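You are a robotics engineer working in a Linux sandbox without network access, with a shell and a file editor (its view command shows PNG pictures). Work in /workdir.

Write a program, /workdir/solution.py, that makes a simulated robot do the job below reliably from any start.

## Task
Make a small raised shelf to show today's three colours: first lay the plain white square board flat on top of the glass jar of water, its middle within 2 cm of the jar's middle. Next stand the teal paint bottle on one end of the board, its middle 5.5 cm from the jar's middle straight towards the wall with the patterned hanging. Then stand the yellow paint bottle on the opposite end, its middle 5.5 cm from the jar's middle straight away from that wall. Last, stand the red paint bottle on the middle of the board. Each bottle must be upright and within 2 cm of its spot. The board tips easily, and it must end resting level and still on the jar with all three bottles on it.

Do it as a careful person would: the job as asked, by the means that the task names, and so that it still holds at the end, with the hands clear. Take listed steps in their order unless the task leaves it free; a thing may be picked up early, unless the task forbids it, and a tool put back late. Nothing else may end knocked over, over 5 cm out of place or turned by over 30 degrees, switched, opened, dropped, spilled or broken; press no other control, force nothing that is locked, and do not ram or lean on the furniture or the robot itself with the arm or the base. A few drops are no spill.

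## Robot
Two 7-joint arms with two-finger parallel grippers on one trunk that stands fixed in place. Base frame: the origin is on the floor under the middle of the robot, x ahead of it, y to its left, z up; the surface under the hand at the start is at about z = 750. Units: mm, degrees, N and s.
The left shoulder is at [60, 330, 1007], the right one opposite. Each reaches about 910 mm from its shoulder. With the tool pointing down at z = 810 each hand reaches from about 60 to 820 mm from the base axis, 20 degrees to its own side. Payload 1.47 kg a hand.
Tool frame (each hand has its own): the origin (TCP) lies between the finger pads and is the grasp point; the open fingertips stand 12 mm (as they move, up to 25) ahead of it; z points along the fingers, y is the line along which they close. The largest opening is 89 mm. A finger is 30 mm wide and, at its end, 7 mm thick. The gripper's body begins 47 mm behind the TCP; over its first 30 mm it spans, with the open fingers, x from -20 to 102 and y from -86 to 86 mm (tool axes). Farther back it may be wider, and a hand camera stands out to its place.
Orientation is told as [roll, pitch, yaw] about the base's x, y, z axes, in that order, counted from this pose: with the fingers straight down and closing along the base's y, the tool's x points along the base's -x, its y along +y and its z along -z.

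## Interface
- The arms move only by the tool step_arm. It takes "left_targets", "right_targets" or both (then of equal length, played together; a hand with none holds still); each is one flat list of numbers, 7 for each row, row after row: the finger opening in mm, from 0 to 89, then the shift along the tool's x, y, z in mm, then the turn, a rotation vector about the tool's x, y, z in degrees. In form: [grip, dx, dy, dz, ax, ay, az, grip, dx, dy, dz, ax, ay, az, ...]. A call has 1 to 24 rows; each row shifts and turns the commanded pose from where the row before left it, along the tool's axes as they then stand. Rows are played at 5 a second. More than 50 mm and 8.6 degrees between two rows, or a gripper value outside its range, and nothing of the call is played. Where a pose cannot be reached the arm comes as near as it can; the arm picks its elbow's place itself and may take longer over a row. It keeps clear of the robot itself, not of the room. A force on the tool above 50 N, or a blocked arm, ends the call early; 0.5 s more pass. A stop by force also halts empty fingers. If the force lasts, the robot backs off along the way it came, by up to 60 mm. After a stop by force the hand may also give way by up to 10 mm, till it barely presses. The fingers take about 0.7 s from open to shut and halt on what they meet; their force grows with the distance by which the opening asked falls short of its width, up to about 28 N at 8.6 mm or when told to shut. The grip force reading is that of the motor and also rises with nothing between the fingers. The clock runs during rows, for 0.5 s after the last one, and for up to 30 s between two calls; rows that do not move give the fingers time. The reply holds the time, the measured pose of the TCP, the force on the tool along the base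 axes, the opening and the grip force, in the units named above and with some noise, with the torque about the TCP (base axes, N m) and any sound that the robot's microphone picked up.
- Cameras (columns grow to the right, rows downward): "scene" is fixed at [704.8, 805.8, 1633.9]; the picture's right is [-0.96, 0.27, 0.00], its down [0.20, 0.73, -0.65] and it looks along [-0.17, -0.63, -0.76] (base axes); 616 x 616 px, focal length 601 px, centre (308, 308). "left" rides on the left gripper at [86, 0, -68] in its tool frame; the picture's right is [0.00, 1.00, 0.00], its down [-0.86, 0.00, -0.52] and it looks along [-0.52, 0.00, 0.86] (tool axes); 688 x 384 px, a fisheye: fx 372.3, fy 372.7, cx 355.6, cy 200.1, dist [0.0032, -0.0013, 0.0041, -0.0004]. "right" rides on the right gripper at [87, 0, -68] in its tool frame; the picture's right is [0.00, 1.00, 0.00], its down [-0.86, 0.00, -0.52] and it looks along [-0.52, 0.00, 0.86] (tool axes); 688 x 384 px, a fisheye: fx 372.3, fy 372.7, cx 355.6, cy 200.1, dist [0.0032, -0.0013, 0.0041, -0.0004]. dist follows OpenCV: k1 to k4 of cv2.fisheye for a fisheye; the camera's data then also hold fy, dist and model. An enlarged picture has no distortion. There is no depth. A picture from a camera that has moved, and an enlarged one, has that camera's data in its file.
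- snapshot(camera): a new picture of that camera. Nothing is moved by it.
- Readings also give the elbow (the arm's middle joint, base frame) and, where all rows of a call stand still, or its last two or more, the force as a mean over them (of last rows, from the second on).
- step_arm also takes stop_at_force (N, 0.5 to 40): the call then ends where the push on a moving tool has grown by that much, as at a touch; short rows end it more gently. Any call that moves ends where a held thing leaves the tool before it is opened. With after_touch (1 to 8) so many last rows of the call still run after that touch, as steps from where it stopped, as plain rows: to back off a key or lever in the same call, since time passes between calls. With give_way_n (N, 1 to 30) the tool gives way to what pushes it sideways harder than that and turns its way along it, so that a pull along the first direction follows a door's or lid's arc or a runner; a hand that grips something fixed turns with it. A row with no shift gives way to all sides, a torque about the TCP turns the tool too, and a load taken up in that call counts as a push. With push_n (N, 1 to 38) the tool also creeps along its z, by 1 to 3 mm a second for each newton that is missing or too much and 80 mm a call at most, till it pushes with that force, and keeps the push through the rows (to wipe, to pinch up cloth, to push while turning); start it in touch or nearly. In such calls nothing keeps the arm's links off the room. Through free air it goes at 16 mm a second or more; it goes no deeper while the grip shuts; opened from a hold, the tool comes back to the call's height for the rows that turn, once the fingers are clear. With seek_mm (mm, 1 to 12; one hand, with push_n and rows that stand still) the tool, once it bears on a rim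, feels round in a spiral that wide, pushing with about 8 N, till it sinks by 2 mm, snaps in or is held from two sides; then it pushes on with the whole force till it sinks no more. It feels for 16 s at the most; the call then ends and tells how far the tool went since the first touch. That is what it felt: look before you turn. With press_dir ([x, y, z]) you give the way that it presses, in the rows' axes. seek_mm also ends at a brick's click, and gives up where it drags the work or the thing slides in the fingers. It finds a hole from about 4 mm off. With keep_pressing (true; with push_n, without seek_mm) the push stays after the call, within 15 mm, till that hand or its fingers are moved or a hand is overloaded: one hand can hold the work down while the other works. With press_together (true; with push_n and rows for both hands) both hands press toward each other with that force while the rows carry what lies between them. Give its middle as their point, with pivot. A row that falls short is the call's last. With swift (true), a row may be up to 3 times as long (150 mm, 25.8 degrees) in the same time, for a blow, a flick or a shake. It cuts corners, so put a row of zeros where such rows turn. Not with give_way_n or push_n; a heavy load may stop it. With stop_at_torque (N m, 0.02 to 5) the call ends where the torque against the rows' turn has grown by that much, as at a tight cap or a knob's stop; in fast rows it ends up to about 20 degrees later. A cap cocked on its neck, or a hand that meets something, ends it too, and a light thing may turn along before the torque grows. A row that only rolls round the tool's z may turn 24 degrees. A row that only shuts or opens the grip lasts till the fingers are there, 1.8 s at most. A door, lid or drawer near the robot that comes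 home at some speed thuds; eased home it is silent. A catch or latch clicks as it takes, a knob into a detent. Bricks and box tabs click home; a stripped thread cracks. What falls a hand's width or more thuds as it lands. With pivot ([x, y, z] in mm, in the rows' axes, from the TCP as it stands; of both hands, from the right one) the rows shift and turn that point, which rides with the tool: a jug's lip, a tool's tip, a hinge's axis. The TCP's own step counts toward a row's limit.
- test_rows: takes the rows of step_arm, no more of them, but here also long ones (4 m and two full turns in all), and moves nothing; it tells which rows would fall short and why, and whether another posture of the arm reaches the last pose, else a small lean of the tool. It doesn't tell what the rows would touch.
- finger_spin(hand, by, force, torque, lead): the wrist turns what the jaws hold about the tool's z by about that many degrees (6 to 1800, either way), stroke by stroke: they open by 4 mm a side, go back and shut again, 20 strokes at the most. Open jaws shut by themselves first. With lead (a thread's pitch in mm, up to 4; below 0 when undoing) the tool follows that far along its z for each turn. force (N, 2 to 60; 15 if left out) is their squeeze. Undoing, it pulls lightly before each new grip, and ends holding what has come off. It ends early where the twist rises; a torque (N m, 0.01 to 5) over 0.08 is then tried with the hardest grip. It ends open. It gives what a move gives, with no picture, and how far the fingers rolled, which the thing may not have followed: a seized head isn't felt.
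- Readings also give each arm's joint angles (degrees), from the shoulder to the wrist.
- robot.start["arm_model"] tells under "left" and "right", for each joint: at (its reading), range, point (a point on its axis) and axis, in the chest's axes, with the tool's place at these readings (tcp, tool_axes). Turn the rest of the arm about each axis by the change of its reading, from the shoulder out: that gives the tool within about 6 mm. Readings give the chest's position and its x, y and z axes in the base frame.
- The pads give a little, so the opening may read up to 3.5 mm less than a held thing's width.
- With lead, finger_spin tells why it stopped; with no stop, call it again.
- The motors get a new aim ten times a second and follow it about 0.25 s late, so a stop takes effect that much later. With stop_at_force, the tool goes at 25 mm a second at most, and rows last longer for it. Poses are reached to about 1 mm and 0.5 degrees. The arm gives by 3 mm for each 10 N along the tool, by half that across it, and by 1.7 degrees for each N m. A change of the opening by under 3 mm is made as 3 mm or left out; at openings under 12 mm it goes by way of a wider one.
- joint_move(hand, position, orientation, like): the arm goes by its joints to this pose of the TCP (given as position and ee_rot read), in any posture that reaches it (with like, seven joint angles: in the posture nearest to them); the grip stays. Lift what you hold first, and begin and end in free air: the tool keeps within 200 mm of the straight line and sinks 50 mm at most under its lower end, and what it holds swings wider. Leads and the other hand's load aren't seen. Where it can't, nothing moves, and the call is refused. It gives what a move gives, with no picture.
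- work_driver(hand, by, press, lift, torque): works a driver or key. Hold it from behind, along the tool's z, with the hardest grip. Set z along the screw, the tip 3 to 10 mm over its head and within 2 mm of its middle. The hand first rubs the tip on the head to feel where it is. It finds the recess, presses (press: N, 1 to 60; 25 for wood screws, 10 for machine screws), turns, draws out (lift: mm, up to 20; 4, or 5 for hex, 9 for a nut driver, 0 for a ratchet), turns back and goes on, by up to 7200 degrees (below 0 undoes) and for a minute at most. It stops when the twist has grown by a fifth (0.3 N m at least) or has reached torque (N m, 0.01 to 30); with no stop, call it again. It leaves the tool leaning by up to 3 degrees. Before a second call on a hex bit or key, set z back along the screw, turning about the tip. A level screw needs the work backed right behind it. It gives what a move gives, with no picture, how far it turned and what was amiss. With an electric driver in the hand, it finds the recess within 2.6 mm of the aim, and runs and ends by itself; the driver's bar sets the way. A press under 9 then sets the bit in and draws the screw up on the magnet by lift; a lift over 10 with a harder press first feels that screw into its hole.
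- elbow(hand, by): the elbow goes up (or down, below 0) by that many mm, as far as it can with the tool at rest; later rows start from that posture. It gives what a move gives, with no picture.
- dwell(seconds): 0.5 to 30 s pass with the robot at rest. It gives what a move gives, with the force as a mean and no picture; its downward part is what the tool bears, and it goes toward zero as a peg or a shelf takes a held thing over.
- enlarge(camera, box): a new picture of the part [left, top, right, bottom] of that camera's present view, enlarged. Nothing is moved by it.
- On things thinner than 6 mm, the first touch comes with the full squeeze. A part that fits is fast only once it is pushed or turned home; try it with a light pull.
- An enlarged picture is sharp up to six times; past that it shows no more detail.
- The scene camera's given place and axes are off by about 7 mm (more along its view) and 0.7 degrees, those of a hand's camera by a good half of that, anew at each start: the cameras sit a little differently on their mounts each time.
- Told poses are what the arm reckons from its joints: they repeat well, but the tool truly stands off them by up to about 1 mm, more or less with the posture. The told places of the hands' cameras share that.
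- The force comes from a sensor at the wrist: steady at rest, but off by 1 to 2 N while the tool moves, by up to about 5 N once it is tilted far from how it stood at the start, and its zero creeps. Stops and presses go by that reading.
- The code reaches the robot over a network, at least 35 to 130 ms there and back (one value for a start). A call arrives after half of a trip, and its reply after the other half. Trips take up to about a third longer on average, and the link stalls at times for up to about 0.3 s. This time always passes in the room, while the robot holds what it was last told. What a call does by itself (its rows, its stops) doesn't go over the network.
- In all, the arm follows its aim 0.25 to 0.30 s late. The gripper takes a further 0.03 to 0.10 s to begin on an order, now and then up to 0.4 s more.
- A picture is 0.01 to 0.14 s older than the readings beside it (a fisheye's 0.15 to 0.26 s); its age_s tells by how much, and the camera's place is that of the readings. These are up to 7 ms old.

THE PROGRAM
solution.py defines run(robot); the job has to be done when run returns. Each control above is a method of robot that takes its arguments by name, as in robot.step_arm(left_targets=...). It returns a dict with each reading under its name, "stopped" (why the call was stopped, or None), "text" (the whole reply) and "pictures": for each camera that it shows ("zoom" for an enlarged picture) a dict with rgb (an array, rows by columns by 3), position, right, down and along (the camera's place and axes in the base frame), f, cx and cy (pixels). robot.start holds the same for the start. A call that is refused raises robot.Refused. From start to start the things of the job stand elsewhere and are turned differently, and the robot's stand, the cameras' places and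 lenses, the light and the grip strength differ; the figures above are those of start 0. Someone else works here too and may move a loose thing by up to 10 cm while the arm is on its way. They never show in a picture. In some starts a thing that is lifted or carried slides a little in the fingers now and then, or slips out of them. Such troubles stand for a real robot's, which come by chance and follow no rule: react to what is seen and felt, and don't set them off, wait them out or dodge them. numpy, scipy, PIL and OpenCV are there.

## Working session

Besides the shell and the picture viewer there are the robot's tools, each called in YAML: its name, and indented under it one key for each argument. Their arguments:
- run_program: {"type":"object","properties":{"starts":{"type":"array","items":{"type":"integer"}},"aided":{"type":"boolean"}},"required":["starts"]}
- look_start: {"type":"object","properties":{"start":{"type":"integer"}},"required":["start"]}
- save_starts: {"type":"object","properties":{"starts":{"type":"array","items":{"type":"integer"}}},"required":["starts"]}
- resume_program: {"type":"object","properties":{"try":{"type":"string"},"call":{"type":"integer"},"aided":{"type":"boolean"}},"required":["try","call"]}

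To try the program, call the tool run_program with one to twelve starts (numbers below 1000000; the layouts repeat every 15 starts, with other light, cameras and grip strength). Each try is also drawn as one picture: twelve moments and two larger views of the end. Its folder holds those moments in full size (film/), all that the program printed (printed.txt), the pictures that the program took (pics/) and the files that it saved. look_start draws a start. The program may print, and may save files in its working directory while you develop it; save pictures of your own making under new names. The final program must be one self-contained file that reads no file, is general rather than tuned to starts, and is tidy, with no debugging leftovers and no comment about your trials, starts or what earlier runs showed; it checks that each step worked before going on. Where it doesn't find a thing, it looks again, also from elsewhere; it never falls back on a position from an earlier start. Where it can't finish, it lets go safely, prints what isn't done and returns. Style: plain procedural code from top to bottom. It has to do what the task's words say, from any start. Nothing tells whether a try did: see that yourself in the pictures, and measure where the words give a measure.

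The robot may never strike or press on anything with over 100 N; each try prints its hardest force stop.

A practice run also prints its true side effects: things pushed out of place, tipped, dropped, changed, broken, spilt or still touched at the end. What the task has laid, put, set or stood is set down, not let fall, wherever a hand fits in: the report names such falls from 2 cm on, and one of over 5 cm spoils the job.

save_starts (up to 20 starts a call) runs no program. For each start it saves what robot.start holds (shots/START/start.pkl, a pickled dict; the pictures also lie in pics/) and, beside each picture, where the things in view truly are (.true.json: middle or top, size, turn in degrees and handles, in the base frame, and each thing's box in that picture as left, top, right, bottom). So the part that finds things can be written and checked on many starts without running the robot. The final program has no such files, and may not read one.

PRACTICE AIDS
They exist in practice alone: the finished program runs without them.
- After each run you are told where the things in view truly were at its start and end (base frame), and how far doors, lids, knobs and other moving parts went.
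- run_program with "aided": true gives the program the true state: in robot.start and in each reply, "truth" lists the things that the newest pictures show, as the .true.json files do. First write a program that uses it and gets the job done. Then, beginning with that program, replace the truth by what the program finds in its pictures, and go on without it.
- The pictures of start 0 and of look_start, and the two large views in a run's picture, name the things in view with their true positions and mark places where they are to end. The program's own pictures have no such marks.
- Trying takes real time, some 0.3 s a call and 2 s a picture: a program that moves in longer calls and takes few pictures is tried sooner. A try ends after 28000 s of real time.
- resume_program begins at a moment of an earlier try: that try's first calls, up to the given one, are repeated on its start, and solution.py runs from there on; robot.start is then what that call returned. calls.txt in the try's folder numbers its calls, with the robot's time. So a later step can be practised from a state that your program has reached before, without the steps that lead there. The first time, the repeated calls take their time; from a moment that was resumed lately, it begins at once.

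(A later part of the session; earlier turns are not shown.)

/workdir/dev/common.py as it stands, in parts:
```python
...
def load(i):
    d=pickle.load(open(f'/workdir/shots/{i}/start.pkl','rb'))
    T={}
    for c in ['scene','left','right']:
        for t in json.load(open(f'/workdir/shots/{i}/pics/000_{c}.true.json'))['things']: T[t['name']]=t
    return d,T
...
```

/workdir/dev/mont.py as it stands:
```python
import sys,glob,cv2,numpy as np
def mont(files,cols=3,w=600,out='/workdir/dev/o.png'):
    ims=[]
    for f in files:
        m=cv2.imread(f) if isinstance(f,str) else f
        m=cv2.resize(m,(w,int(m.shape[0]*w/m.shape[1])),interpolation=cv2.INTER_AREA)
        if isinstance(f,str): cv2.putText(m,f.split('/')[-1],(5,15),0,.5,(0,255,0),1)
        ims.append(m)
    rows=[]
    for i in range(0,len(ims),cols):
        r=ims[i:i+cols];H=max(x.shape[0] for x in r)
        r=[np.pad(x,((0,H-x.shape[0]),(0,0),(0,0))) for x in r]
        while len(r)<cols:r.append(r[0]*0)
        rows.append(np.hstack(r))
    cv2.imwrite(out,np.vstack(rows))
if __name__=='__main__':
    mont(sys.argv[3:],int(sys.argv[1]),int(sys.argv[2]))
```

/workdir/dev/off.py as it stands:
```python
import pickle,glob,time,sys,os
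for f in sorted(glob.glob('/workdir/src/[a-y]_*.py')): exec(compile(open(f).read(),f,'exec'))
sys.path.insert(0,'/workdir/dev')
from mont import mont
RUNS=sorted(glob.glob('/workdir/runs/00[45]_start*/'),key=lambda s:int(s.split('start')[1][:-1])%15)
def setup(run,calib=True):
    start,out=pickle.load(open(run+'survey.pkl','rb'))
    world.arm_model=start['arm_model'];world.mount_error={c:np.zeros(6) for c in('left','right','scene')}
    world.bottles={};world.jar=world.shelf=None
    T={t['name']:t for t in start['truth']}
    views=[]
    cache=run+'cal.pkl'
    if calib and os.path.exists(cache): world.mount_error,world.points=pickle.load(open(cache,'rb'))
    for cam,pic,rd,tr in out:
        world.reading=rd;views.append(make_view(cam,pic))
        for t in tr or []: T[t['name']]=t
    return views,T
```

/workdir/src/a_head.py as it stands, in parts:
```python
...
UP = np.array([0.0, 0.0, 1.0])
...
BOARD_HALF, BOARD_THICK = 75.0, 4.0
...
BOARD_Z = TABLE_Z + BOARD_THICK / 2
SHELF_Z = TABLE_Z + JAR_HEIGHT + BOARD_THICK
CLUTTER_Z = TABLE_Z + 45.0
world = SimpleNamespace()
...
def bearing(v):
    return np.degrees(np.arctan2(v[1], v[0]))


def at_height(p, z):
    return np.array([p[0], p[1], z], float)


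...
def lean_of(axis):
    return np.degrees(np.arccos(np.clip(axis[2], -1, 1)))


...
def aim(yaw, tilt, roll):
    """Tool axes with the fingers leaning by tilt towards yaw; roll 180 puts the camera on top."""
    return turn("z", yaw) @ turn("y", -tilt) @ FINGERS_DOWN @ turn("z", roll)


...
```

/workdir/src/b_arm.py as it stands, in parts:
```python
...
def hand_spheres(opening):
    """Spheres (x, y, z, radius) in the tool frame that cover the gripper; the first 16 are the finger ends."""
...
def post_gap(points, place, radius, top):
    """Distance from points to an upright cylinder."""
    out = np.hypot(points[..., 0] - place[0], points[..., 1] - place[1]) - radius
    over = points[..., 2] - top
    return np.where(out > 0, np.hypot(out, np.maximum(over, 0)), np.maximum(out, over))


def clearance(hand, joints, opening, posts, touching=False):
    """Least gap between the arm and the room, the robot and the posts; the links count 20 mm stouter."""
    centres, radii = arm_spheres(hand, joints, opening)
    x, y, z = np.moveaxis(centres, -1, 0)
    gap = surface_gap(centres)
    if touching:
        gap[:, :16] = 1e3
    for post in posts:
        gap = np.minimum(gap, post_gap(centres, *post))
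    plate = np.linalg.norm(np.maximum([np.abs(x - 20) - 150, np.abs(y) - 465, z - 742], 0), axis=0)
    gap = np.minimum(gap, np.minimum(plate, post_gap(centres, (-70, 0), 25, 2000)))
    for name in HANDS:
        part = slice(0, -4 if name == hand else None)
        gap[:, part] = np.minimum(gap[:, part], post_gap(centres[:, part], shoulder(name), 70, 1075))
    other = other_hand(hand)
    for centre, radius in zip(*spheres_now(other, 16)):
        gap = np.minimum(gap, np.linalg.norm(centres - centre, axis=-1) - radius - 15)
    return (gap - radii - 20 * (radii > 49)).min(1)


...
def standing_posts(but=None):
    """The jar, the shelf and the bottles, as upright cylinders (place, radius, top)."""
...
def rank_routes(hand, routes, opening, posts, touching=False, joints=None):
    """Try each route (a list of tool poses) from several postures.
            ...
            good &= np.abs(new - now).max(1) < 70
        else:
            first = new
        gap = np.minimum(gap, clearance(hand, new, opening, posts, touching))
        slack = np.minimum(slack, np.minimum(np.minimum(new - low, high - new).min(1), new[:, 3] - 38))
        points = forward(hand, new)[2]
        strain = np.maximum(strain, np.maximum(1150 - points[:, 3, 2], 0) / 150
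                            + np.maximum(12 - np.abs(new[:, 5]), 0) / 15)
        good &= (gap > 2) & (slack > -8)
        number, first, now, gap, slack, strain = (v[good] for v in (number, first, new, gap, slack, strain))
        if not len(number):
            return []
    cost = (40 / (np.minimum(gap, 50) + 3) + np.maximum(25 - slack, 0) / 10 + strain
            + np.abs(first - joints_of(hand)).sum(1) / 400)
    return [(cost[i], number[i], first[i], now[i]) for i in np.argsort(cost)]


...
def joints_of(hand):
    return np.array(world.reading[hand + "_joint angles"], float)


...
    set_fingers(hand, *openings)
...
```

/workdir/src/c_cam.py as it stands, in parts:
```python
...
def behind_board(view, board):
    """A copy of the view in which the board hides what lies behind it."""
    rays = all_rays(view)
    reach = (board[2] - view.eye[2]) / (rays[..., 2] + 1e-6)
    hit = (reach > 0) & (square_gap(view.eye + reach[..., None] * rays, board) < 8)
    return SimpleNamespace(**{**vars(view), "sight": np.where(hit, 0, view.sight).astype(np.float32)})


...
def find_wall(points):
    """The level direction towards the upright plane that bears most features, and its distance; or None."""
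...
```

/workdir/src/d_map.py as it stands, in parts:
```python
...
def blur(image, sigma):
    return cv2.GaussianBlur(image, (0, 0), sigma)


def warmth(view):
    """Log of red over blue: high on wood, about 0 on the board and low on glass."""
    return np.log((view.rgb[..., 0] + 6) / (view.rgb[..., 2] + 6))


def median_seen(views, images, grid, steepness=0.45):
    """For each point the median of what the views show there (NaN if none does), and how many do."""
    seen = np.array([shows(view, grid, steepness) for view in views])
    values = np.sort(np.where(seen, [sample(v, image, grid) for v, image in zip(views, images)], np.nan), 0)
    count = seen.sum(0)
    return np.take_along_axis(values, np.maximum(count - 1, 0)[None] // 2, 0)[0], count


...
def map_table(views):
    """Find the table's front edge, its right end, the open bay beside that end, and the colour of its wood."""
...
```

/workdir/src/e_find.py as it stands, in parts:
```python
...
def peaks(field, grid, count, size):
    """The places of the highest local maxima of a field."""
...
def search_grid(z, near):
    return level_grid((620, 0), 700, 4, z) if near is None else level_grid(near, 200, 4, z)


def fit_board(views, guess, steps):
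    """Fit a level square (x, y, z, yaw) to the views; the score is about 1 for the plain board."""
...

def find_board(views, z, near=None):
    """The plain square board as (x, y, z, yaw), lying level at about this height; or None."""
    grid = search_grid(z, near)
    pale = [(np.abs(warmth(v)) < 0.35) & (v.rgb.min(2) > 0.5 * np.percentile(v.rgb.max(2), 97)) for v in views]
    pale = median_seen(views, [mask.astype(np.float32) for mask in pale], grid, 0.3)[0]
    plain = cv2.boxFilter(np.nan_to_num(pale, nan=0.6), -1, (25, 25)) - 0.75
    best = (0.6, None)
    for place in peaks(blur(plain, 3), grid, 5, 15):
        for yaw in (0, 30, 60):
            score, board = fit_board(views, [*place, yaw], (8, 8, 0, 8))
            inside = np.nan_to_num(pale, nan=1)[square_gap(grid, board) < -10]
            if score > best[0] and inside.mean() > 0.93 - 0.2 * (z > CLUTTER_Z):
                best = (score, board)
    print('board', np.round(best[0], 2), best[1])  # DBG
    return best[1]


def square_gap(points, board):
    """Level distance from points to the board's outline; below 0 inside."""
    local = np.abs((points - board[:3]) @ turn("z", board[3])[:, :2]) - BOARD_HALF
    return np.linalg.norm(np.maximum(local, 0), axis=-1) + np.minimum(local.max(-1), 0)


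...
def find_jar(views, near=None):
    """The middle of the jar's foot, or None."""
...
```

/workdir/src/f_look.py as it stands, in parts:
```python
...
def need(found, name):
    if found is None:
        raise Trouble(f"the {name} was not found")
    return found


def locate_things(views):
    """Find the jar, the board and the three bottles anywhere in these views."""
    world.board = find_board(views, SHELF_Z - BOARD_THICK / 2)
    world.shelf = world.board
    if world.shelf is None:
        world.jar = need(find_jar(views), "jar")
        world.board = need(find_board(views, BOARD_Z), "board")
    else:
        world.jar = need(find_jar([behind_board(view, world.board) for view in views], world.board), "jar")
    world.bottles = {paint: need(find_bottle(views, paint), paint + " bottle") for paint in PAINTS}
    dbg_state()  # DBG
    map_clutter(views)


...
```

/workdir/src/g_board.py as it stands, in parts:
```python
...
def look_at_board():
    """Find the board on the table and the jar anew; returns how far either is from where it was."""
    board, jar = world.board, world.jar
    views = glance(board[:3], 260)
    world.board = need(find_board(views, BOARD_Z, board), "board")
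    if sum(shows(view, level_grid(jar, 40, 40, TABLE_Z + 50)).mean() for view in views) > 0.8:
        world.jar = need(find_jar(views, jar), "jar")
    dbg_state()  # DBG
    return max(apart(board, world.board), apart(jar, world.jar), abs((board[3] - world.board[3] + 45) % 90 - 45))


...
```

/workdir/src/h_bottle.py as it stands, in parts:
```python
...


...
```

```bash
    print('slid', stopped, world.reading[hand + "_wrist_force"])  # DBG
    shift(hand, 8 * UP, 4)
    glide(hand, [above])
    world.board = np.r_[goal[0] + goal[1] @ touch[1].T @ (world.board[:3] - touch[0]),
                        world.board[3] + bearing((goal[1] @ touch[1].T)[:, 0])]
    park(hand)
    watch(hand, world.board[:3], 65, 400)
    look_at_board()
    park(hand)


def pinch_board(hand, route, joints):
    """Pinch the jutting board by its faces and lift it; tells whether the hand holds it."""
    set_fingers(hand, PINCH_OPENING)
    need(enter_route(hand, [route], [(0, 0, joints, None)]), "way to the board's edge")
    if look_at_board() > 7:
        return False
    if glide(hand, route[1:3], stop_at_force=6):
        glide(hand, route[1::-1], 15)
        raise Trouble("the hand met something on its way to the board's edge")
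    if not 1.5 < set_fingers(hand, 16, 0, 0, 0) < 7:
        set_fingers(hand, PINCH_OPENING)
        glide(hand, route[1::-1], 15)
        raise Trouble("the fingers did not close on the board")
    take_hold(hand, "board", world.board[:3], heading(world.board[3]))
    carry(hand, route[3:], 15)
    return True


def held_board(hand):
    middle, side = held_thing(hand)
    return np.r_[middle, bearing(side)]


def measure_held_board(hand):
    """See how the board sits in the fingers and where the jar stands below it."""
    views = glance(at_height(world.jar, SHELF_Z - 20), 220)
    check_hold(hand)
    expected = held_board(hand)
    score, board = fit_board(views, expected, (6, 6, 0, 5))
    print('held board', round(score, 2), (board - expected).round(1))  # DBG
    if score < 0.7:
        board = need(find_board(views, expected[2], expected), "board in the hand")
    take_hold(hand, "board", board[:3], heading(board[3]))
    world.board = board
    world.jar = need(find_jar([behind_board(view, board) for view in views], world.jar), "jar")
    dbg_state()  # DBG


def lay_board(hand):
    """Carry the held board over the jar, centre it by sight and lower it till the jar bears it."""
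    helper = other_hand(hand)
    for _ in range(5):
        routes = lay_routes(pose_of(hand), held_board(hand))
        ranking = rank_routes(hand, routes, 12, standing_posts(), joints=joints_of(hand))
        usable = (routes[number] for _, number, _, _ in ranking[:6] if can_glide(hand, routes[number][1:]))
        _, above, laid, back, away = need(next(usable, None), "way to the jar")
        carry(hand, [above], 25)
        watch(helper, at_height(world.jar, SHELF_Z - 25), 32)
        measure_held_board(hand)
        if apart(world.board, world.jar) < 25:
            break
        park(helper)
    else:
        raise Trouble("the board could not be brought over the jar")
    error = (world.jar - world.board[:3]) * [1, 1, 0]
    carry(hand, [moved(laid, error + 12 * UP)], 10, stop_at_force=5)
    landed = feel_down(hand, laid[0][2], 1)
    check_hold(hand)
    if not landed:
        raise Trouble("the board did not come to rest on the jar")
    world.board = held_board(hand)
    let_go(hand, 14, 24)
    glide(hand, [moved(back, error)], 12)
    world.shelf = world.board
    glide(hand, [moved(away, error)])
    look_at_shelf()
    for name in HANDS:
        park(name)


def look_at_shelf():
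    """Measure the board on the jar."""
    views = glance(at_height(world.jar, SHELF_Z), 200)
    score, board = fit_board(views, [*world.shelf[:2], SHELF_Z - BOARD_THICK / 2, world.shelf[3]], (6, 6, 0, 5))
    print('shelf', round(score, 2), (board - world.shelf).round(1))  # DBG
    if score < 0.6:
        raise Trouble("the board does not lie level on the jar")
    world.board = world.shelf = board
    dbg_state()  # DBG
    return views


def place_board():
    """One step towards having the board on the jar: a slide to the edge, or the pinch and the lay."""
    pinches = rank_pinches([world.board], [0])
    print('pinches', [(round(p[0], 1), p[2]) for p in pinches[:4]])  # DBG
    if not pinches:
        return slide_board()
    _, _, hand, route, joints = pinches[0]
    if pinch_board(hand, route, joints):
        lay_board(hand)
    else:
        park(hand)


E
cat >> src/b_arm.py <<'E'

def take_hold(hand, name, point, direction):
    """Note a point and a direction of the held thing in the tool's frame."""
    place, rot = pose_of(hand)
    world.held = SimpleNamespace(hand=hand, name=name, point=(point - place) @ rot, direction=direction @ rot)


def held_thing(hand):
    place, rot = pose_of(hand)
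    return place + rot @ world.held.point, rot @ world.held.direction


def check_hold(hand):
    if world.reading[hand + "_width"] < (1.5 if world.held.name == "board" else 18):
        name, world.held = world.held.name, None
        raise Trouble(f"the {name} slipped out of the fingers")


def carry(hand, poses, step, **options):
    stopped = glide(hand, poses, step, **options)
    if stopped:
        print('carry stopped', stopped, world.reading[hand + "_width"], pose_of(hand)[0], world.reading["clock"])  # DBG
        rest()
    check_hold(hand)
    if stopped:
        raise Trouble(f"the {world.held.name} could not be carried on")


def let_go(hand, *openings):
    set_fingers(hand, *openings)
    world.held = None


E
cat > src/h_bottle.py <<'E'
# ---------------------------------------------------------------- the bottles

SPOTS = {"teal": 55.0, "yellow": -55.0, "red": 0.0}
TEAL_INSIDE = 5.0
BOTTLE_OPENING, RELEASE_OPENING = 60, 46
GRIPS = list(product((66, 78), (25, 40, 55, 70)))


def spot_of(paint):
    return at_height(world.jar + SPOTS[paint] * world.wallward, SHELF_Z)


def pick_routes(hand, paint):
    """Ways to take the bottle, as (grip number, route); the route ends with the bottle lifted clear."""
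    foot, axis = world.bottles[paint]
    near = [top for place, radius, top in standing_posts(paint) if apart(place, foot) < radius + 120]
    lift = (max(near + [SHELF_Z, foot[2]]) + 24 - foot[2]) * UP
    grips = []
    if lean_of(axis) < 45:
        for number, (height, tilt) in enumerate(GRIPS):
            grips += [(number, (foot + height * axis, aim(bearing(foot - shoulder(hand)) + side, tilt, 180)))
                      for side in range(-75, 76, 15)]
    else:
        for number, (tilt, roll) in enumerate(((15, 0), (30, 0), (15, 180), (30, 180), (45, 180))):
            rot = aim(bearing(-axis), tilt, roll)
            lowest = (rot @ [15 if roll == 0 else -15, 0, tip_length(30)])[2]
            grips.append((number, (at_height(foot + 62 * axis, foot[2] - BOTTLE_RADIUS + 4 - lowest), rot)))
    return [(number, [moved(grip, 50 * UP - 80 * grip[1][:, 2]), moved(grip, -60 * grip[1][:, 2]), grip,
                      moved(grip, lift)]) for number, grip in grips]


def standing_pose(pose, foot, axis, spot, twist=0.0):
    """The tool pose that stands a bottle, held like this, upright on the spot and turned by twist."""
    swing = turn("z", twist) @ Rotation.from_rotvec(unit(np.cross(axis, UP)) * lean_of(axis), degrees=True).as_matrix()
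    return spot + swing @ (pose[0] - foot), swing @ pose[1]


def set_routes(pose, foot, axis, spot, paint):
    """Ways to carry the bottle from this pose to the spot, over the table top, to stand it and to draw back."""
    depth, width = table_axes(spot)
    crossing = table_axes(foot)[1] < 0 and depth < world.bay_depth + 60
    via = table_point(world.bay_depth + 60, max(width, 90)) if crossing else (foot + spot) / 2
    line = np.vstack([np.linspace(foot, via, 20), np.linspace(via, spot, 20)])
    tops = [top for place, radius, top in standing_posts(paint)
            if np.linalg.norm((line - place)[:, :2], axis=1).min() < radius + 50]
    height = max(tops + [SHELF_Z]) + 24
    routes = []
    for twist in range(-165, 166, 15):
        stood = standing_pose(pose, foot, axis, spot, twist)
        back = moved(stood, -60 * stood[1][:, 2])
        routes.append([pose, standing_pose(pose, foot, axis, at_height(via, height), twist / 2),
                       moved(stood, (height - spot[2]) * UP), stood, back, moved(back, 60 * UP)])
    return routes


def plan_move(paint, spot):
    """The best hand, pick route and first joints for bringing the bottle to the spot; or None."""
    (foot, axis), posts, plans = world.bottles[paint], standing_posts(paint), []
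    for hand in HANDS:
        choices = pick_routes(hand, paint)
        tried = []
        for cost, number, first, last in rank_routes(hand, [route for _, route in choices], BOTTLE_OPENING, posts,
                                                     touching=lean_of(axis) > 45):
            grip, route = choices[number]
            alike = [joints for other, joints in tried if other == grip]
            if len(alike) < 2 and all(np.abs(first - joints).max() > 40 for joints in alike):
                tried.append((grip, first))
                routes = set_routes(route[-1], foot + route[-1][0] - route[-2][0], axis, spot, paint)
                ranking = rank_routes(hand, routes, RELEASE_OPENING, posts, joints=last)
                if ranking:
                    high = (route[2][0] - foot) @ axis > 70
                    plans.append((cost + ranking[0][0] + 0.7 * high, hand, route, first))
                    print('   plan', hand, grip, round(cost, 1), round(ranking[0][0], 1))  # DBG
    return min(plans, key=lambda plan: plan[0])[1:] if plans else None


def pick_bottle(hand, paint, route, joints):
    """Look at the bottle from close by, grip it and lift it; tells whether the hand holds it."""
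    set_fingers(hand, BOTTLE_OPENING)
    need(enter_route(hand, [route], [(0, 0, joints, None)]), f"way to the {paint} bottle")
    planned = world.bottles[paint]
    foot, axis = need(find_bottle(glance(planned[0] + 49 * planned[1]), paint, planned[0]), paint + " bottle")
    world.bottles[paint] = foot, axis
    dbg_state()  # DBG
    error = (foot + 62 * axis - planned[0] - 62 * planned[1]) * [1, 1, 0]
    if np.linalg.norm(error) > 8 or axis @ planned[1] < 0.99:
        return False
    hover, before, grip, lifted = (moved(pose, error) for pose in route)
    if glide(hand, [before, grip], stop_at_force=5):
        glide(hand, [before, hover], 15)
        raise Trouble(f"the hand met something on its way to the {paint} bottle")
    if not 24 < set_fingers(hand, 48, 38, 0, 0, 0) < 35:
        set_fingers(hand, 45, BOTTLE_OPENING)
        glide(hand, [before, hover], 15)
        raise Trouble(f"the fingers did not close on the {paint} bottle")
    print('grip', world.reading[hand + "_width"], world.reading["clock"])  # DBG
    take_hold(hand, paint + " bottle", foot, axis)
    del world.bottles[paint]
    carry(hand, [lifted], 20)
    return True


def measure_held_bottle(hand, paint):
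    """See how the bottle sits in the fingers; returns the views."""
    foot, axis = held_thing(hand)
    views = glance(foot + 20 * axis, 200)
    check_hold(hand)
    leans = np.degrees([np.arctan2(axis[0], axis[2]), np.arcsin(axis[1])])
    fits = [fit_bottle(views, paint, [*foot + (BOTTLE_HEIGHT / 2 - slide) * axis, 0, *leans], (3, 3, 4, 0, 4, 4))
            for slide in (0, 12)]
    score, values = max(fits, key=lambda fit: fit[0])
    seen_foot, seen_axis = foot_and_axis(values)
    print('held', paint, round(score, 2), (seen_foot - foot).round(1), (57 * (seen_axis - axis)).round(1))  # DBG
    dbg_bottle(paint, seen_foot, seen_axis)  # DBG
    if score > 0.3 and (np.linalg.norm(seen_foot - foot) > 3 or seen_axis @ axis < 0.9995):
        take_hold(hand, paint + " bottle", seen_foot, seen_axis)
    return views


def set_bottle(hand, paint, spot):
    """Carry the held bottle to the spot, straighten it by sight and lower it till it stands."""
    helper = other_hand(hand)
    routes = set_routes(pose_of(hand), *held_thing(hand), spot, paint)
    ranking = rank_routes(hand, routes, RELEASE_OPENING, standing_posts(), joints=joints_of(hand))
    usable = (routes[number] for _, number, _, _ in ranking[:6] if can_glide(hand, routes[number][1:]))
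    _, via, above, stood, back, away = need(next(usable, None), f"way with the {paint} bottle")
    carry(hand, [via, above], 30)
    watch(helper, spot + 55 * UP, 25)
    for _ in range(2 if above[0][2] > stood[0][2] + 40 else 1):
        measure_held_bottle(hand, paint)
        foot, axis = held_thing(hand)
        goal = standing_pose(pose_of(hand), foot, axis, spot)
        level = standing_pose(pose_of(hand), foot, axis, at_height(spot, foot[2]))
        carry(hand, [level, moved(goal, 14 * UP)], 10, stop_at_force=4)
    landed = feel_down(hand, goal[0][2], 1)
    check_hold(hand)
    if not landed:
        raise Trouble(f"the {paint} bottle did not come to stand")
    let_go(hand, 34, 40, RELEASE_OPENING)
    world.bottles[paint] = spot, UP
    glide(hand, [moved(goal, pose[0] - stood[0]) for pose in (back, away)], 15)
    views = look_at_shelf() if spot[2] > CLUTTER_Z else glance(spot)
    world.bottles[paint] = need(find_bottle(views, paint, spot), paint + " bottle")
    dbg_state()  # DBG
    for name in HANDS:
        park(name)


def free_spots(paint):
    """Bare places on the table, well clear of the edges and of other things, the nearest to the jar first."""
    places = table_point(*np.mgrid[130:450:40, 130:600:40].reshape(2, -1))
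    gap = np.minimum(cell_value(world.to_clutter, places), 45 + np.min(
        [post_gap(places, place, radius + 90, 2000) for place, radius, _ in standing_posts(paint)], 0))
    return sorted(places[gap > 45], key=lambda place: apart(place, world.jar) + apart(place, world.bottles[paint][0]))


def place_bottle(paint):
    """One step towards having the bottle on the shelf; by way of the table if it lies or is out of reach."""
    spots = free_spots(paint)[:12:2]
    if lean_of(world.bottles[paint][1]) < 45:
        spots.insert(0, spot_of(paint) - (paint == "teal") * TEAL_INSIDE * world.wallward)
    for spot in spots:
        plan = plan_move(paint, spot)
        if plan:
            hand, route, joints = plan
            if pick_bottle(hand, paint, route, joints):
                set_bottle(hand, paint, spot)
            return
    raise Trouble(f"no hand can move the {paint} bottle")


E
cat > src/i_run.py <<'E'
# ---------------------------------------------------------------- the job

def wake(robot):
    vars(world).clear()
    vars(world).update(
        robot=robot, reading=dict(robot.start), arm_model=robot.start["arm_model"], mount={},
        opening={hand: 89 for hand in HANDS}, mount_error={name: np.zeros(6) for name in (*HANDS, "scene")},
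        jar=None, board=None, shelf=None, bottles={}, held=None, corner=None, to_table=None)
    for hand in HANDS:
        (place, rot), picture = pose_of(hand), robot.start["pictures"][hand]
        axes = np.column_stack([picture[key] for key in ("right", "down", "along")])
        world.mount[hand] = (picture["position"] - place) @ rot, rot.T @ Rotation.from_matrix(axes).as_matrix()


def steps_left():
    """The things that are not yet in their places, in the order of the task."""
    if world.shelf is None:
        return ["board", *SPOTS]
    steps = ["board"] if apart(world.shelf, world.jar) > 14 else []
    for paint in SPOTS:
        foot, axis = world.bottles.get(paint, (world.jar, UP))
        if abs(foot[2] - SHELF_Z) > 10 or lean_of(axis) > 8 or apart(foot, spot_of(paint)) > 15:
            steps.append(paint)
    return steps


def run(robot):
    wake(robot)
    dbg_wake()  # DBG
    try:
        study_room()
        for _ in range(16):
            if not steps_left():
                break
            step = steps_left()[0]
            print('==', step, world.reading["clock"])  # DBG
            try:
                place_board() if step == "board" else place_bottle(step)
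            except Trouble as trouble:
                print(f"Trying again: {trouble}.")
                if world.held:
                    raise
                for hand in HANDS:
                    if pose_of(hand)[0][2] < 1000:
                        shift(hand, 80 * UP, stop_at_force=10)
                study_room()
    except Trouble as trouble:
        print(f"Giving up: {trouble}.")
    print("Not done: " + ", ".join(steps_left()) + "." if steps_left() else "The shelf stands.")
E
cat > dev/dbg.py <<'E'


import pickle,time,builtins
np.set_printoptions(precision=1,suppress=True,linewidth=200)
LOG=open("log.txt","w");T0=time.time()
def print(*a):
    s=" ".join(map(str,a)).replace('np.float64','').replace('np.float32','').replace('array','')
    LOG.write(s+"\n");LOG.flush()
    if s[:1].isupper(): builtins.print(s)
TRUTH={};NV=[0]
NAMES={'practice canvas board':'board','rinse jar':'jar','teal paint bottle':'teal','yellow paint bottle':'yellow','red paint bottle':'red',
 'teal paint bottle cap':'tealcap','yellow paint bottle cap':'yellowcap','red paint bottle cap':'redcap'}
class Spy:
    def __init__(s,r): s._r=r;s.n=0
    def __getattr__(s,k):
        f=getattr(s._r,k)
        if k in('start','Refused'): return f
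        def g(**kw):
            r=f(**kw);s.n+=1
            if r.get('pictures') and r.get('truth'):
                for t in r['truth']:
                    if t['name'] in NAMES:
                        n=NAMES[t['name']];o=TRUTH.get(n)
                        if o and n in('board','jar','teal','yellow','red') and np.linalg.norm(np.subtract(o['centre'],t['centre']))>3: print('   truth',n,o['centre'],'->',t['centre'],'tilt',t['tilt'],'call',s.n)
                        TRUTH[n]=t
            if k in('step_arm','joint_move') and r.get('stopped') and 'as much as was asked' not in r['stopped']: print('   STOP',s.n,r['stopped'])
            if r.get('sound') or r.get('sounds'): print('   SOUND',s.n,r.get('sound') or r.get('sounds'))
            return r
        return g
def dbg_wake(): world.robot=Spy(world.robot)
def dbg_views(views):
    NV[0]+=1
    st={k:v for k,v in vars(world).items() if k not in('robot','scene','reading','to_table','to_clutter')}
    st['reading']={k:v for k,v in world.reading.items() if k not in('pictures','text')}
    import zlib
    vs=[{**vars(v),'rgb':v.rgb.astype(np.uint8),'sight':v.sight.astype(np.uint16)} for v in views]
    if st.get('held'): st['held']=vars(st['held'])
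    open(f'v{NV[0]:02d}.pkz','wb').write(zlib.compress(pickle.dumps((vs,st,dict(TRUTH))),1))
    print(f'  views {NV[0]} call {world.robot.n} t {world.reading["clock"]} real {time.time()-T0:.0f}',[v.camera for v in views])
def dbg_bottle(p,foot,axis):
    if p in TRUTH: print('   err',p,foot+43*axis-TRUTH[p]['centre'],'lean',round(lean_of(axis),1),'true',TRUTH[p]['tilt'])
def dbg_state():
    if not TRUTH: return
    s='   err'
    if 'board' in TRUTH: s+=f" board {world.board[:3]-TRUTH['board']['centre']} {(world.board[3]-TRUTH['board']['yaw']+45)%90-45:.0f} t{TRUTH['board']['tilt']}"
    if 'jar' in TRUTH: s+=f" jar {world.jar[:2]-TRUTH['jar']['centre'][:2]}"
    for p,(f,a) in world.bottles.items():
        if p in TRUTH: s+=f" {p[0]} {f+43*a-TRUTH[p]['centre']}"
    print(s)
E
cat > build.sh <<'E'
#!/bin/bash
cd /workdir
if [ "$1" = final ]; then cat src/[a-y]_*.py | grep -v '# DBG$' | sed 's/except world.robot.Refused as e:/except world.robot.Refused:/' > solution.py
else cat src/[a-y]_*.py dev/dbg.py > solution.py; fi
python3 -m pyflakes solution.py 2>/dev/null; python3 -c "import ast;ast.parse(open('solution.py').read())"; wc -l solution.py
E
chmod +x build.sh; ./build.sh
cat > dev/t7.py <<'E'
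exec(open('/workdir/dev/off.py').read())
np.set_printoptions(precision=0,suppress=True,linewidth=200)
import builtins
def print(*a):
    if str(a[0]).startswith('slide'): builtins.print('   ',*a)
def dbg_state(): pass
for run in [RUNS[int(i)] for i in sys.argv[1:]] or RUNS:
    views,T=setup(run);views=views[1:]
    start,out=pickle.load(open(run+'survey.pkl','rb'));world.reading=out[0][2]
    world.wallward,world.wall_distance=find_wall(world.points)
    t=time.time();map_table(views);locate_things(views)
    builtins.print(run[-8:],world.board,world.jar,round(time.time()-t));t=time.time()
    try:
        h,routes,rk=plan_slide();builtins.print('   ',h,round(rk[0][0],1),rk[0][1]%6,rk[0][2],round(time.time()-t))
    except Trouble as e: builtins.print('   !!',e)
    world.shelf=at_height(world.jar,844)
    for p in SPOTS:
        t=time.time();pl=plan_move(p,spot_of(p))
        if pl is None: builtins.print('   !!',p)
        else: builtins.print('   ',p,pl[0],pl[1][2][0][2]-750,round(lean_of(-pl[1][2][1][:,2])),pl[2],round(time.time()-t))
        world.bottles[p]=spot_of(p),UP
E
OMP_NUM_THREADS=1 python3 dev/t7.py 1 5
```

```text
1557 solution.py
start16/ [795. 202. 752. 104.] [637. 103. 750.] 13
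    slide paths 35 pinches [(np.float64(7.1), 'left', array([ 35., 210.])), (np.float64(7.1), 'left', array([ 35., 210.])), (np.float64(7.2), 'left', array([ 35., 241.]))]
    slide [213. 241.] [131. 259.] [ 35. 210.] 0 1.4375573997524242
    left 1.9 2 [  1.  44.  16.  73. -35.  43.  49.] 8
    teal right 78.0 40 [ 29.  34. -25.  93. -24.  26.  58.] 2
    yellow right 78.0 55 [   7.   37.  -32.   92.   88.   60. -111.] 3
   !! red
start20/ [429. 345. 752.  37.] [600.  84. 750.] 14
    slide paths 60 pinches [(np.float64(10.5), 'right', array([195.,  35.])), (np.float64(10.6), 'right', array([170.,  35.])), (np.float64(10.6), 'right', array([195.,  35.]))]
    slide [170. 577.] [179. 387.] [195.  35.] 0 4.893503286337246
    left 1.1 0 [  5. -16. -12. 144.  11.  51. -92.] 12
    teal right 78.0 40 [  8.  32. -12.  93.  46.  22. -52.] 3
    yellow right 78.0 40 [ 12.  40. -18.  85.  -6.  20.  26.] 3
    red right 78.0 25 [ 26.  37. -48.  87.  53.  55. -64.] 3
```

```bash
cd /workdir && ls src dev && wc -l src/*.py && cat > dev/t8.py <<'E'
exec(open('/workdir/dev/off.py').read())
np.set_printoptions(precision=0,suppress=True,linewidth=200)
import builtins
def print(*a): pass
def dbg_state(): pass
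run=RUNS[int(sys.argv[1])]
views,T=setup(run);views=views[1:]
start,out=pickle.load(open(run+'survey.pkl','rb'));world.reading=out[0][2]
world.wallward,world.wall_distance=find_wall(world.points)
map_table(views);locate_things(views)
world.shelf=at_height(world.jar,844)
for p in ('teal','yellow'): world.bottles[p]=spot_of(p),UP
posts=standing_posts('red')
for h in (66,78,84):
  for tilt in (10,25,40,55,70):
    row=[]
    for yaw in range(0,181,15):
        R=aim(bearing(world.wallward)+yaw,tilt,180);s=hand_spheres(46)
        c=spot_of('red')+h*UP+s[:,:3]@R.T
        row.append(min((post_gap(c,*p)-s[:,3]).min() for p in posts))
    builtins.print(h,tilt,np.array(row))
ch=pick_routes('right','red');rk=rank_routes('right',[r for _,r in ch],60,posts)
builtins.print(len(rk),sorted({ch[r[1]][0] for r in rk}))
E
OMP_NUM_THREADS=1 python3 dev/t8.py 1
```

```text
dev:
common.py
dbg.py
e1.py
e2.py
e3.py
e4.py
lib0.py
m0.png
m1.png
m2.png
mont.py
o.png
off.py
t1.py
t2.py
t3.py
t4.py
t5.py
t6.py
t7.py

src:
a_head.py
b_arm.py
c_cam.py
d_map.py
e_find.py
f_look.py
g_board.py
h_bottle.py
i_run.py
   79 src/a_head.py
  318 src/b_arm.py
  206 src/c_cam.py
  118 src/d_map.py
  205 src/e_find.py
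  107 src/f_look.py
  255 src/g_board.py
  171 src/h_bottle.py
   49 src/i_run.py
 1508 total
66 10 [ 22.  20.  12.   4.  -5. -11. -11. -11.  -5.   4.  12.  20.  22.]
66 25 [  9.   9.   6.  -4. -11. -13.  -8. -13. -11.  -4.   6.   9.   9.]
66 40 [ -2.  -2.  -2. -10. -16. -13.  -4. -13. -16. -10.  -2.  -2.  -2.]
66 55 [-15. -15. -15. -17. -18. -11.  -0. -11. -18. -17. -15. -15. -15.]
66 70 [-30. -21. -22. -18. -19.  -9.   2.  -9. -19. -18. -22. -21. -30.]
78 10 [28. 20. 12.  4. -2. -5. -5. -5. -2.  4. 12. 20. 28.]
78 25 [20. 17.  7. -2. -7. -8. -5. -8. -7. -2.  7. 17. 20.]
78 40 [ 10.  10.   0.  -9. -12. -12.  -4. -12. -12.  -9.   0.  10.  10.]
78 55 [ -3.  -3.  -5. -15. -18. -11.  -0. -11. -18. -15.  -5.  -3.  -3.]
78 70 [-18. -18. -18. -18. -19.  -9.   2.  -9. -19. -18. -18. -18. -18.]
84 10 [28. 20. 12.  4. -0. -0.  1. -0. -0.  4. 12. 20. 28.]
84 25 [26. 17.  9.  1. -2. -2. -1. -2. -2.  1.  9. 17. 26.]
84 40 [16. 12.  2. -5. -6. -6. -1. -6. -6. -5.  2. 12. 16.]
84 55 [  3.   3.  -5. -12. -12. -10.  -0. -10. -12. -12.  -5.   3.   3.]
84 70 [-12. -12. -12. -18. -18.  -9.   2.  -9. -18. -18. -12. -12. -12.]
579 [4, 5, 6, 7]
```

```bash
cd /workdir && cat > dev/ed.py <<'E'
def sub(f,a,b,n=1):
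    f='/workdir/src/'+f if '/' not in f else f
    s=open(f).read()
    assert a in s,(f,a)
    open(f,'w').write(s.replace(a,b) if n==0 else s.replace(a,b,n))
def swap(f,start,end,new):
    f='/workdir/src/'+f if '/' not in f else f
    s=open(f).read();a=s.index(start);b=s.index(end,a+1) if end else len(s)
    open(f,'w').write(s[:a]+new+s[b:])
E
python3 - <<'E'
exec(open('/workdir/dev/ed.py').read())
f='h_bottle.py'
sub(f,'60, 46\n','60, 42\n')
sub(f,'product((66, 78), (25, 40, 55, 70))','product((66, 80, 98), (25, 40, 55, 70))')
sub(f,'''BOTTLE_OPENING, posts,
                                                     touching=lean_of(axis) > 45):''','''BOTTLE_OPENING, posts, True):''')
sub(f,'''                    high = (route[2][0] - foot) @ axis > 70
                    plans.append((cost + ranking[0][0] + 0.7 * high, hand, route, first))''','''                    high = np.interp((route[2][0] - foot) @ axis, [66, 80, 98], [0, 0.5, 2])
                    plans.append((cost + ranking[0][0] + high, hand, route, first))''')
sub(f,'if not 24 < set','if not 20 < set')
sub(f,'let_go(hand, 34, 40, RELEASE_OPENING)','let_go(hand, *world.reading[hand + "_width"] + np.array([5, 9, 13]))')
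sub(f,'RELEASE_OPENING, posts, joints=last)','RELEASE_OPENING, posts, True, last)')
sub(f,'RELEASE_OPENING, standing_posts(), joints=joints_of(hand))','RELEASE_OPENING, standing_posts(), True, joints_of(hand))')
sub('/workdir/dev/t7.py',"def print(*a):\n","L=[]\ndef print(*a):\n    L.append(a)\n")
sub('/workdir/dev/t7.py',"pl[2],round(time.time()-t))","pl[2],round(time.time()-t),min([(round(float(a[3]+a[4]),1),int(a[2])) for a in L if a[0]=='   plan']));L.clear()")
sub('/workdir/dev/t7.py',"builtins.print('   ',*a)","builtins.print('   ',*[str(x).replace('np.float64','').replace('array','') for x in a])")
E
(OMP_NUM_THREADS=1 python3 dev/t7.py 0 1 2 3 4 5 6 > /tmp/a.txt 2>&1 &  OMP_NUM_THREADS=1 python3 dev/t7.py 7 8 9 10 11 12 13 > /tmp/b.txt 2>&1; wait); cat /tmp/a.txt /tmp/b.txt
```

```text
_start0/ [872. 203. 752.  39.] [800.  30. 750.] 21
    slide paths 60 pinches [((7.1), 'left', ([ 35., 349.])), ((7.1), 'left', ([ 35., 320.])), ((7.1), 'left', ([ 35., 375.]))]
    slide [264. 349.] [264. 349.] [ 35. 349.] 0 1.5639652978330174
    left 2.7 4 [ -0.  52.  13.  70. -35.  18.  30.] 17
    teal right 66.0 40 [ 33.  29. -31. 103. -27.  21.  61.] 5 (5.4, 10)
    yellow right 66.0 55 [   7.   33.  -35.  101.   89.   60. -117.] 4 (4.0, 10)
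    red right 98.0 55 [  28.    7.  -39.  128.   94.   36. -117.] 7 (8.1, 10)
start16/ [795. 202. 752. 104.] [637. 103. 750.] 13
    slide paths 35 pinches [((7.1), 'left', ([ 35., 210.])), ((7.1), 'left', ([ 35., 210.])), ((7.2), 'left', ([ 35., 241.]))]
    slide [213. 241.] [131. 259.] [ 35. 210.] 0 1.4375573997524242
    left 1.9 2 [  1.  44.  16.  73. -35.  43.  49.] 10
    teal right 66.0 40 [ 29.  40. -22.  81. -28.  41.  75.] 4 (4.0, 9)
    yellow right 66.0 40 [ -6.  35.  -9.  85.  54.  48. -88.] 6 (3.6, 10)
    red right 98.0 40 [   8.   29.  -26.   90.   58.   67. -103.] 7 (6.4, 9)
start17/ [743. 194. 752. -33.] [558. 139. 750.] 18
    slide paths 31 pinches [((7.3), 'left', ([ 35., 249.])), ((7.3), 'left', ([ 35., 265.])), ((7.6), 'left', ([ 35., 249.]))]
    slide [177. 249.] [107. 291.] [ 35. 249.] 18 1.6572167556496595
    left 1.5 2 [  7.  32.   8.  91. -30.  35.  49.] 8
    teal right 80.0 25 [ -0.  37. -11.  73.  31.  58. -67.] 5 (3.8, 8)
    yellow right 66.0 40 [   4.   43.  -36.   78.   68.   73. -104.] 5 (3.3, 9)
    red right 80.0 25 [ 27.  16. -35. 110.  36.  42. -59.] 6 (5.9, 9)
start18/ [815. 366. 752. -39.] [576. 181. 750.] 18
    slide paths 31 pinches [((6.9), 'left', ([ 35., 265.])), ((7.0), 'left', ([ 35., 320.])), ((7.1), 'left', ([ 35., 369.]))]
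    slide [108. 369.] [108. 369.] [ 35. 265.] -6 1.3266965923951732
    left 1.7 2 [-10.  45.  15.  71. -32.  42.  42.] 7
    teal right 98.0 40 [ -3.  37.  -7.  78.  49.  52. -82.] 4 (3.7, 9)
    yellow right 66.0 40 [-17.  43.   1.  70.  43.  62. -93.] 4 (3.6, 5)
    red right 98.0 40 [  2.  13.  -4. 114.  53.  30. -78.] 5 (7.4, 9)
start19/ [705. 171. 752. -16.] [743. -33. 750.] 19
    slide paths 59 pinches [((6.9), 'left', ([ 35., 257.])), ((6.9), 'left', ([ 35., 257.])), ((6.9), 'left', ([ 35., 265.]))]
    slide [167. 257.] [167. 257.] [ 35. 257.] 0 1.2394716604501244
    left 1.4 0 [ 16.  40.   2.  71. -14.  66.  79.] 12
    teal right 80.0 25 [  6.  38. -28.  74.  44.  69. -88.] 5 (3.7, 9)
    yellow right 66.0 40 [  -8.   32.  -21.   89.   58.   64. -105.] 5 (3.0, 9)
    red right 98.0 40 [  3.   1. -13. 129.  56.  28. -82.] 6 (5.5, 9)
start20/ [429. 345. 752.  37.] [600.  84. 750.] 13
    slide paths 60 pinches [((10.5), 'right', ([195.,  35.])), ((10.6), 'right', ([170.,  35.])), ((10.6), 'right', ([195.,  35.]))]
    slide [170. 577.] [179. 387.] [195.  35.] 0 4.893503286337246
    left 1.1 0 [  5. -16. -12. 144.  11.  51. -92.] 10
    teal right 66.0 55 [ 24.  42. -15.  83. -61.  42. 103.] 6 (4.1, 10)
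    yellow right 80.0 40 [ 12.  39. -18.  84.  -6.  20.  26.] 5 (3.9, 9)
    red right 80.0 25 [ 26.  37. -48.  87.  52.  55. -63.] 8 (3.7, 8)
start21/ [717. 267. 752.  44.] [709.   6. 750.] 26
    slide paths 50 pinches [((7.2), 'left', ([ 35., 265.])), ((7.2), 'left', ([ 35., 320.])), ((7.2), 'left', ([ 35., 332.]))]
    slide [ 58. 332.] [ 58. 332.] [ 35. 265.] -29 1.5154484864879767
    left 1.3 0 [14. 42. -8. 67. -7. 71. 93.] 13
    teal right 66.0 40 [ 25.  30. -30. 101. -26.  22.  60.] 5 (4.5, 9)
    yellow right 66.0 40 [-17.  41. -12.  75.  53.  65. -99.] 6 (3.5, 9)
    red right 98.0 40 [ 17.  17. -39. 110.  62.  51. -97.] 5 (5.5, 9)
start22/ [885. 344. 752. -24.] [526. 165. 750.] 18
    slide paths 35 pinches [((7.6), 'left', ([ 35., 265.])), ((7.7), 'left', ([ 35., 320.])), ((7.7), 'left', ([ 35., 265.]))]
    slide [173. 455.] [173. 455.] [ 35. 265.] 9 1.7301969836836444
    left 2.1 5 [ 14.  50. -31.  73.  73.  38. -73.] 7
    teal right 80.0 25 [  0.  36. -11.  75.  31.  57. -67.] 5 (3.7, 8)
    yellow right 66.0 40 [-33.  38.  18.  82.  34.  55. -92.] 5 (3.3, 9)
    red right 80.0 25 [ 29.  16. -37. 110.  36.  42. -60.] 6 (6.3, 9)
start23/ [321. 304. 752.   5.] [519. -11. 750.] 12
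    slide paths 60 pinches [((8.2), 'right', ([70., 35.])), ((8.3), 'right', ([95., 35.])), ((8.3), 'right', ([95., 35.]))]
    slide [ 63. 540.] [ 59. 419.] [70. 35.] 25 2.899070556960095
    right 1.8 2 [ 55.  31.  11.  93.  18.  35. -50.] 15
    teal right 66.0 55 [ 21.  41. -11.  83. -64.  43. 104.] 8 (4.0, 9)
    yellow right 80.0 40 [ 12.  40. -18.  84.  -6.  20.  26.] 5 (3.8, 9)
    red right 80.0 25 [ -4.  33. -12.  80.  33.  56. -69.] 5 (3.7, 8)
start24/ [447. 245. 752. -33.] [ 309. -159.  750.] 12
    slide paths 33 pinches [((9.5), 'right', ([195.,  35.])), ((9.9), 'right', ([195.,  35.])), ((10.2), 'right', ([195.,  35.]))]
    slide [189. 479.] [203. 195.] [195.  35.] 33 3.482895359260651
    left 1.1 0 [  3. -11.   6. 140.  17.  49. -86.] 7
    teal right 66.0 55 [ 29.  42. -22.  84. -56.  39. 101.] 5 (4.0, 10)
    yellow right 80.0 40 [ 12.  39. -18.  85.  -6.  20.  26.] 3 (3.9, 9)
    red right 80.0 25 [ 25.  36. -46.  88.  51.  55. -63.] 6 (3.7, 8)
start25/ [313. 215. 752.  92.] [598. 120. 750.] 11
    slide paths 59 pinches [((8.2), 'right', ([120.,  35.])), ((8.2), 'right', ([95., 35.])), ((8.2), 'right', ([70., 35.]))]
    slide [ 55. 352.] [ 55. 352.] [120.  35.] 28 2.340405023896206
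    right 1.5 0 [ 37.  27.  31.  96.  -4.  53. -55.] 10
    teal right 66.0 40 [ 35.  38. -31.  93.  48.  18. -33.] 5 (4.3, 10)
    yellow right 98.0 40 [ 14.  36. -14.  86.  19.  19. -13.] 4 (4.0, 9)
    red right 80.0 25 [ 33.  36. -47.  88.  51.  55. -63.] 5 (4.0, 9)
Traceback (most recent call last):
  File "/workdir/dev/t7.py", line 13, in <module>
    t=time.time();map_table(views);locate_things(views)
                                   ~~~~~~~~~~~~~^^^^^^^
  File "/workdir/src/f_look.py", line 84, in locate_things
    world.jar = need(find_jar([behind_board(view, world.board) for view in views], world.board), "jar")
                ~~~~^^^^^^^^^^^^^^^^^^^^^^^^^^^^^^^^^^^^^^^^^^^^^^^^^^^^^^^^^^^^^^^^^^^^^^^^^^^^^^^^^^^
  File "/workdir/src/f_look.py", line 72, in need
    raise Trouble(f"the {name} was not found")
Trouble: the jar was not found
```

```bash
cd /workdir && python3 - <<'E'
exec(open('/workdir/dev/ed.py').read())
swap('e_find.py','def find_board','def square_gap','''def find_board(views, heights, near=None):
    """The plain square board as (x, y, z, yaw), lying level at one of these heights; or None."""
    pales = [(np.abs(warmth(v)) < 0.35) & (v.rgb.min(2) > 0.5 * np.percentile(v.rgb.max(2), 97)) for v in views]
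    best = (0.6, None)
    for z in heights:
        grid = search_grid(z, near)
        pale = median_seen(views, [mask.astype(np.float32) for mask in pales], grid, 0.3)[0]
        plain = cv2.boxFilter(np.nan_to_num(pale, nan=0.6), -1, (25, 25)) - 0.75
        for place, yaw in product(peaks(blur(plain, 3), grid, 5, 15), (0, 30, 60)):
            score, board = fit_board(views, [*place, yaw], (8, 8, 0, 8))
            inside = np.nan_to_num(pale, nan=1)[square_gap(grid, board) < -10]
            if score > best[0] and inside.size and inside.mean() > 0.93 - 0.2 * (z > CLUTTER_Z):
                best = (score, board)
    print('board', np.round(best[0], 2), best[1])  # DBG
    return best[1]


''')
swap('f_look.py','    world.board = find_board(views, SHELF_Z','    world.bottles = {paint','''    world.board = need(find_board(views, (BOARD_Z, SHELF_Z - BOARD_THICK / 2)), "board")
    world.shelf = world.board if world.board[2] > CLUTTER_Z else None
    world.jar = need(find_jar([behind_board(view, world.board) for view in views], world.shelf), "jar")
''')
sub('g_board.py','find_board(views, BOARD_Z, board)','find_board(views, [BOARD_Z], board)')
sub('g_board.py','find_board(views, expected[2], expected)','find_board(views, [expected[2]], expected)')
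sub('c_cam.py','''    return SimpleNamespace(**{**vars(view), "sight": np.where(hit, 0, view.sight).astype(np.float32)})''','''    sight = np.where(hit, np.minimum(view.sight, reach - 10), view.sight)
    return SimpleNamespace(**{**vars(view), "sight": sight.astype(np.float32)})''')
sub('b_arm.py','''    return (gap - radii - 20 * (radii > 49)).min(1)''','''    return ((gap - radii - 20 * (radii > 49)) * np.where(radii < 10, 2, 1)).min(1)''')
sub('b_arm.py','''the links count 20 mm stouter."""''','''the links need more, the fingers less."""''')
sub('b_arm.py','(gap > 2) &','(gap > 4) &')
E
./build.sh; (OMP_NUM_THREADS=1 python3 dev/t7.py 11 12 > /tmp/a.txt 2>&1 &  OMP_NUM_THREADS=1 python3 dev/t7.py 13 > /tmp/b.txt 2>&1; wait); cat /tmp/a.txt /tmp/b.txt
```

```text
1553 solution.py
start26/ [934. 284. 752. -45.] [670.   3. 750.] 27
    slide paths 43 pinches [((5.8), 'left', ([ 35., 375.])), ((5.8), 'left', ([ 35., 375.])), ((5.8), 'left', ([ 35., 320.]))]
    slide [199. 446.] [ 59. 387.] [ 35. 375.] 0 1.4055153777175555
    left 3.2 5 [ -2.  55.   8.  64. -18.  18.  14.] 13
    teal right 80.0 40 [ 22.  33. -24.  92. -25.  26.  58.] 5 (4.0, 9)
    yellow right 66.0 40 [-10.  37. -11.  82.  55.  50. -88.] 5 (3.2, 9)
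    red right 98.0 40 [ -2.  13.  -7. 113.  54.  30. -78.] 5 (3.9, 9)
Traceback (most recent call last):
  File "/workdir/dev/t7.py", line 13, in <module>
    t=time.time();map_table(views);locate_things(views)
                                   ~~~~~~~~~~~~~^^^^^^^
  File "/workdir/src/f_look.py", line 81, in locate_things
    world.bottles = {paint: need(find_bottle(views, paint), paint + " bottle") for paint in PAINTS}
                            ~~~~^^^^^^^^^^^^^^^^^^^^^^^^^^^^^^^^^^^^^^^^^^^^^^
  File "/workdir/src/f_look.py", line 72, in need
    raise Trouble(f"the {name} was not found")
Trouble: the teal bottle was not found
start14/ [365. 276. 752. -14.] [411. 109. 750.] 16
    slide paths 54 pinches [((7.7), 'right', ([45., 35.])), ((8.1), 'right', ([35., 45.])), ((8.1), 'right', ([70., 35.]))]
    slide [157. 562.] [ 35. 547.] [45. 35.] 0 3.238419266932802
    left 2.7 2 [ -99.   44.  106.  136.  -19.   78. -116.] 15
    teal right 66.0 40 [ 24.  44. -22.  73. -28.  56.  87.] 6 (3.5, 8)
    yellow right 66.0 25 [  4.  39. -15.  76.   3.  42.  16.] 5 (3.5, 9)
    red right 80.0 25 [  4.  20. -21. 102.  32.  43. -56.] 6 (3.3, 8)
```

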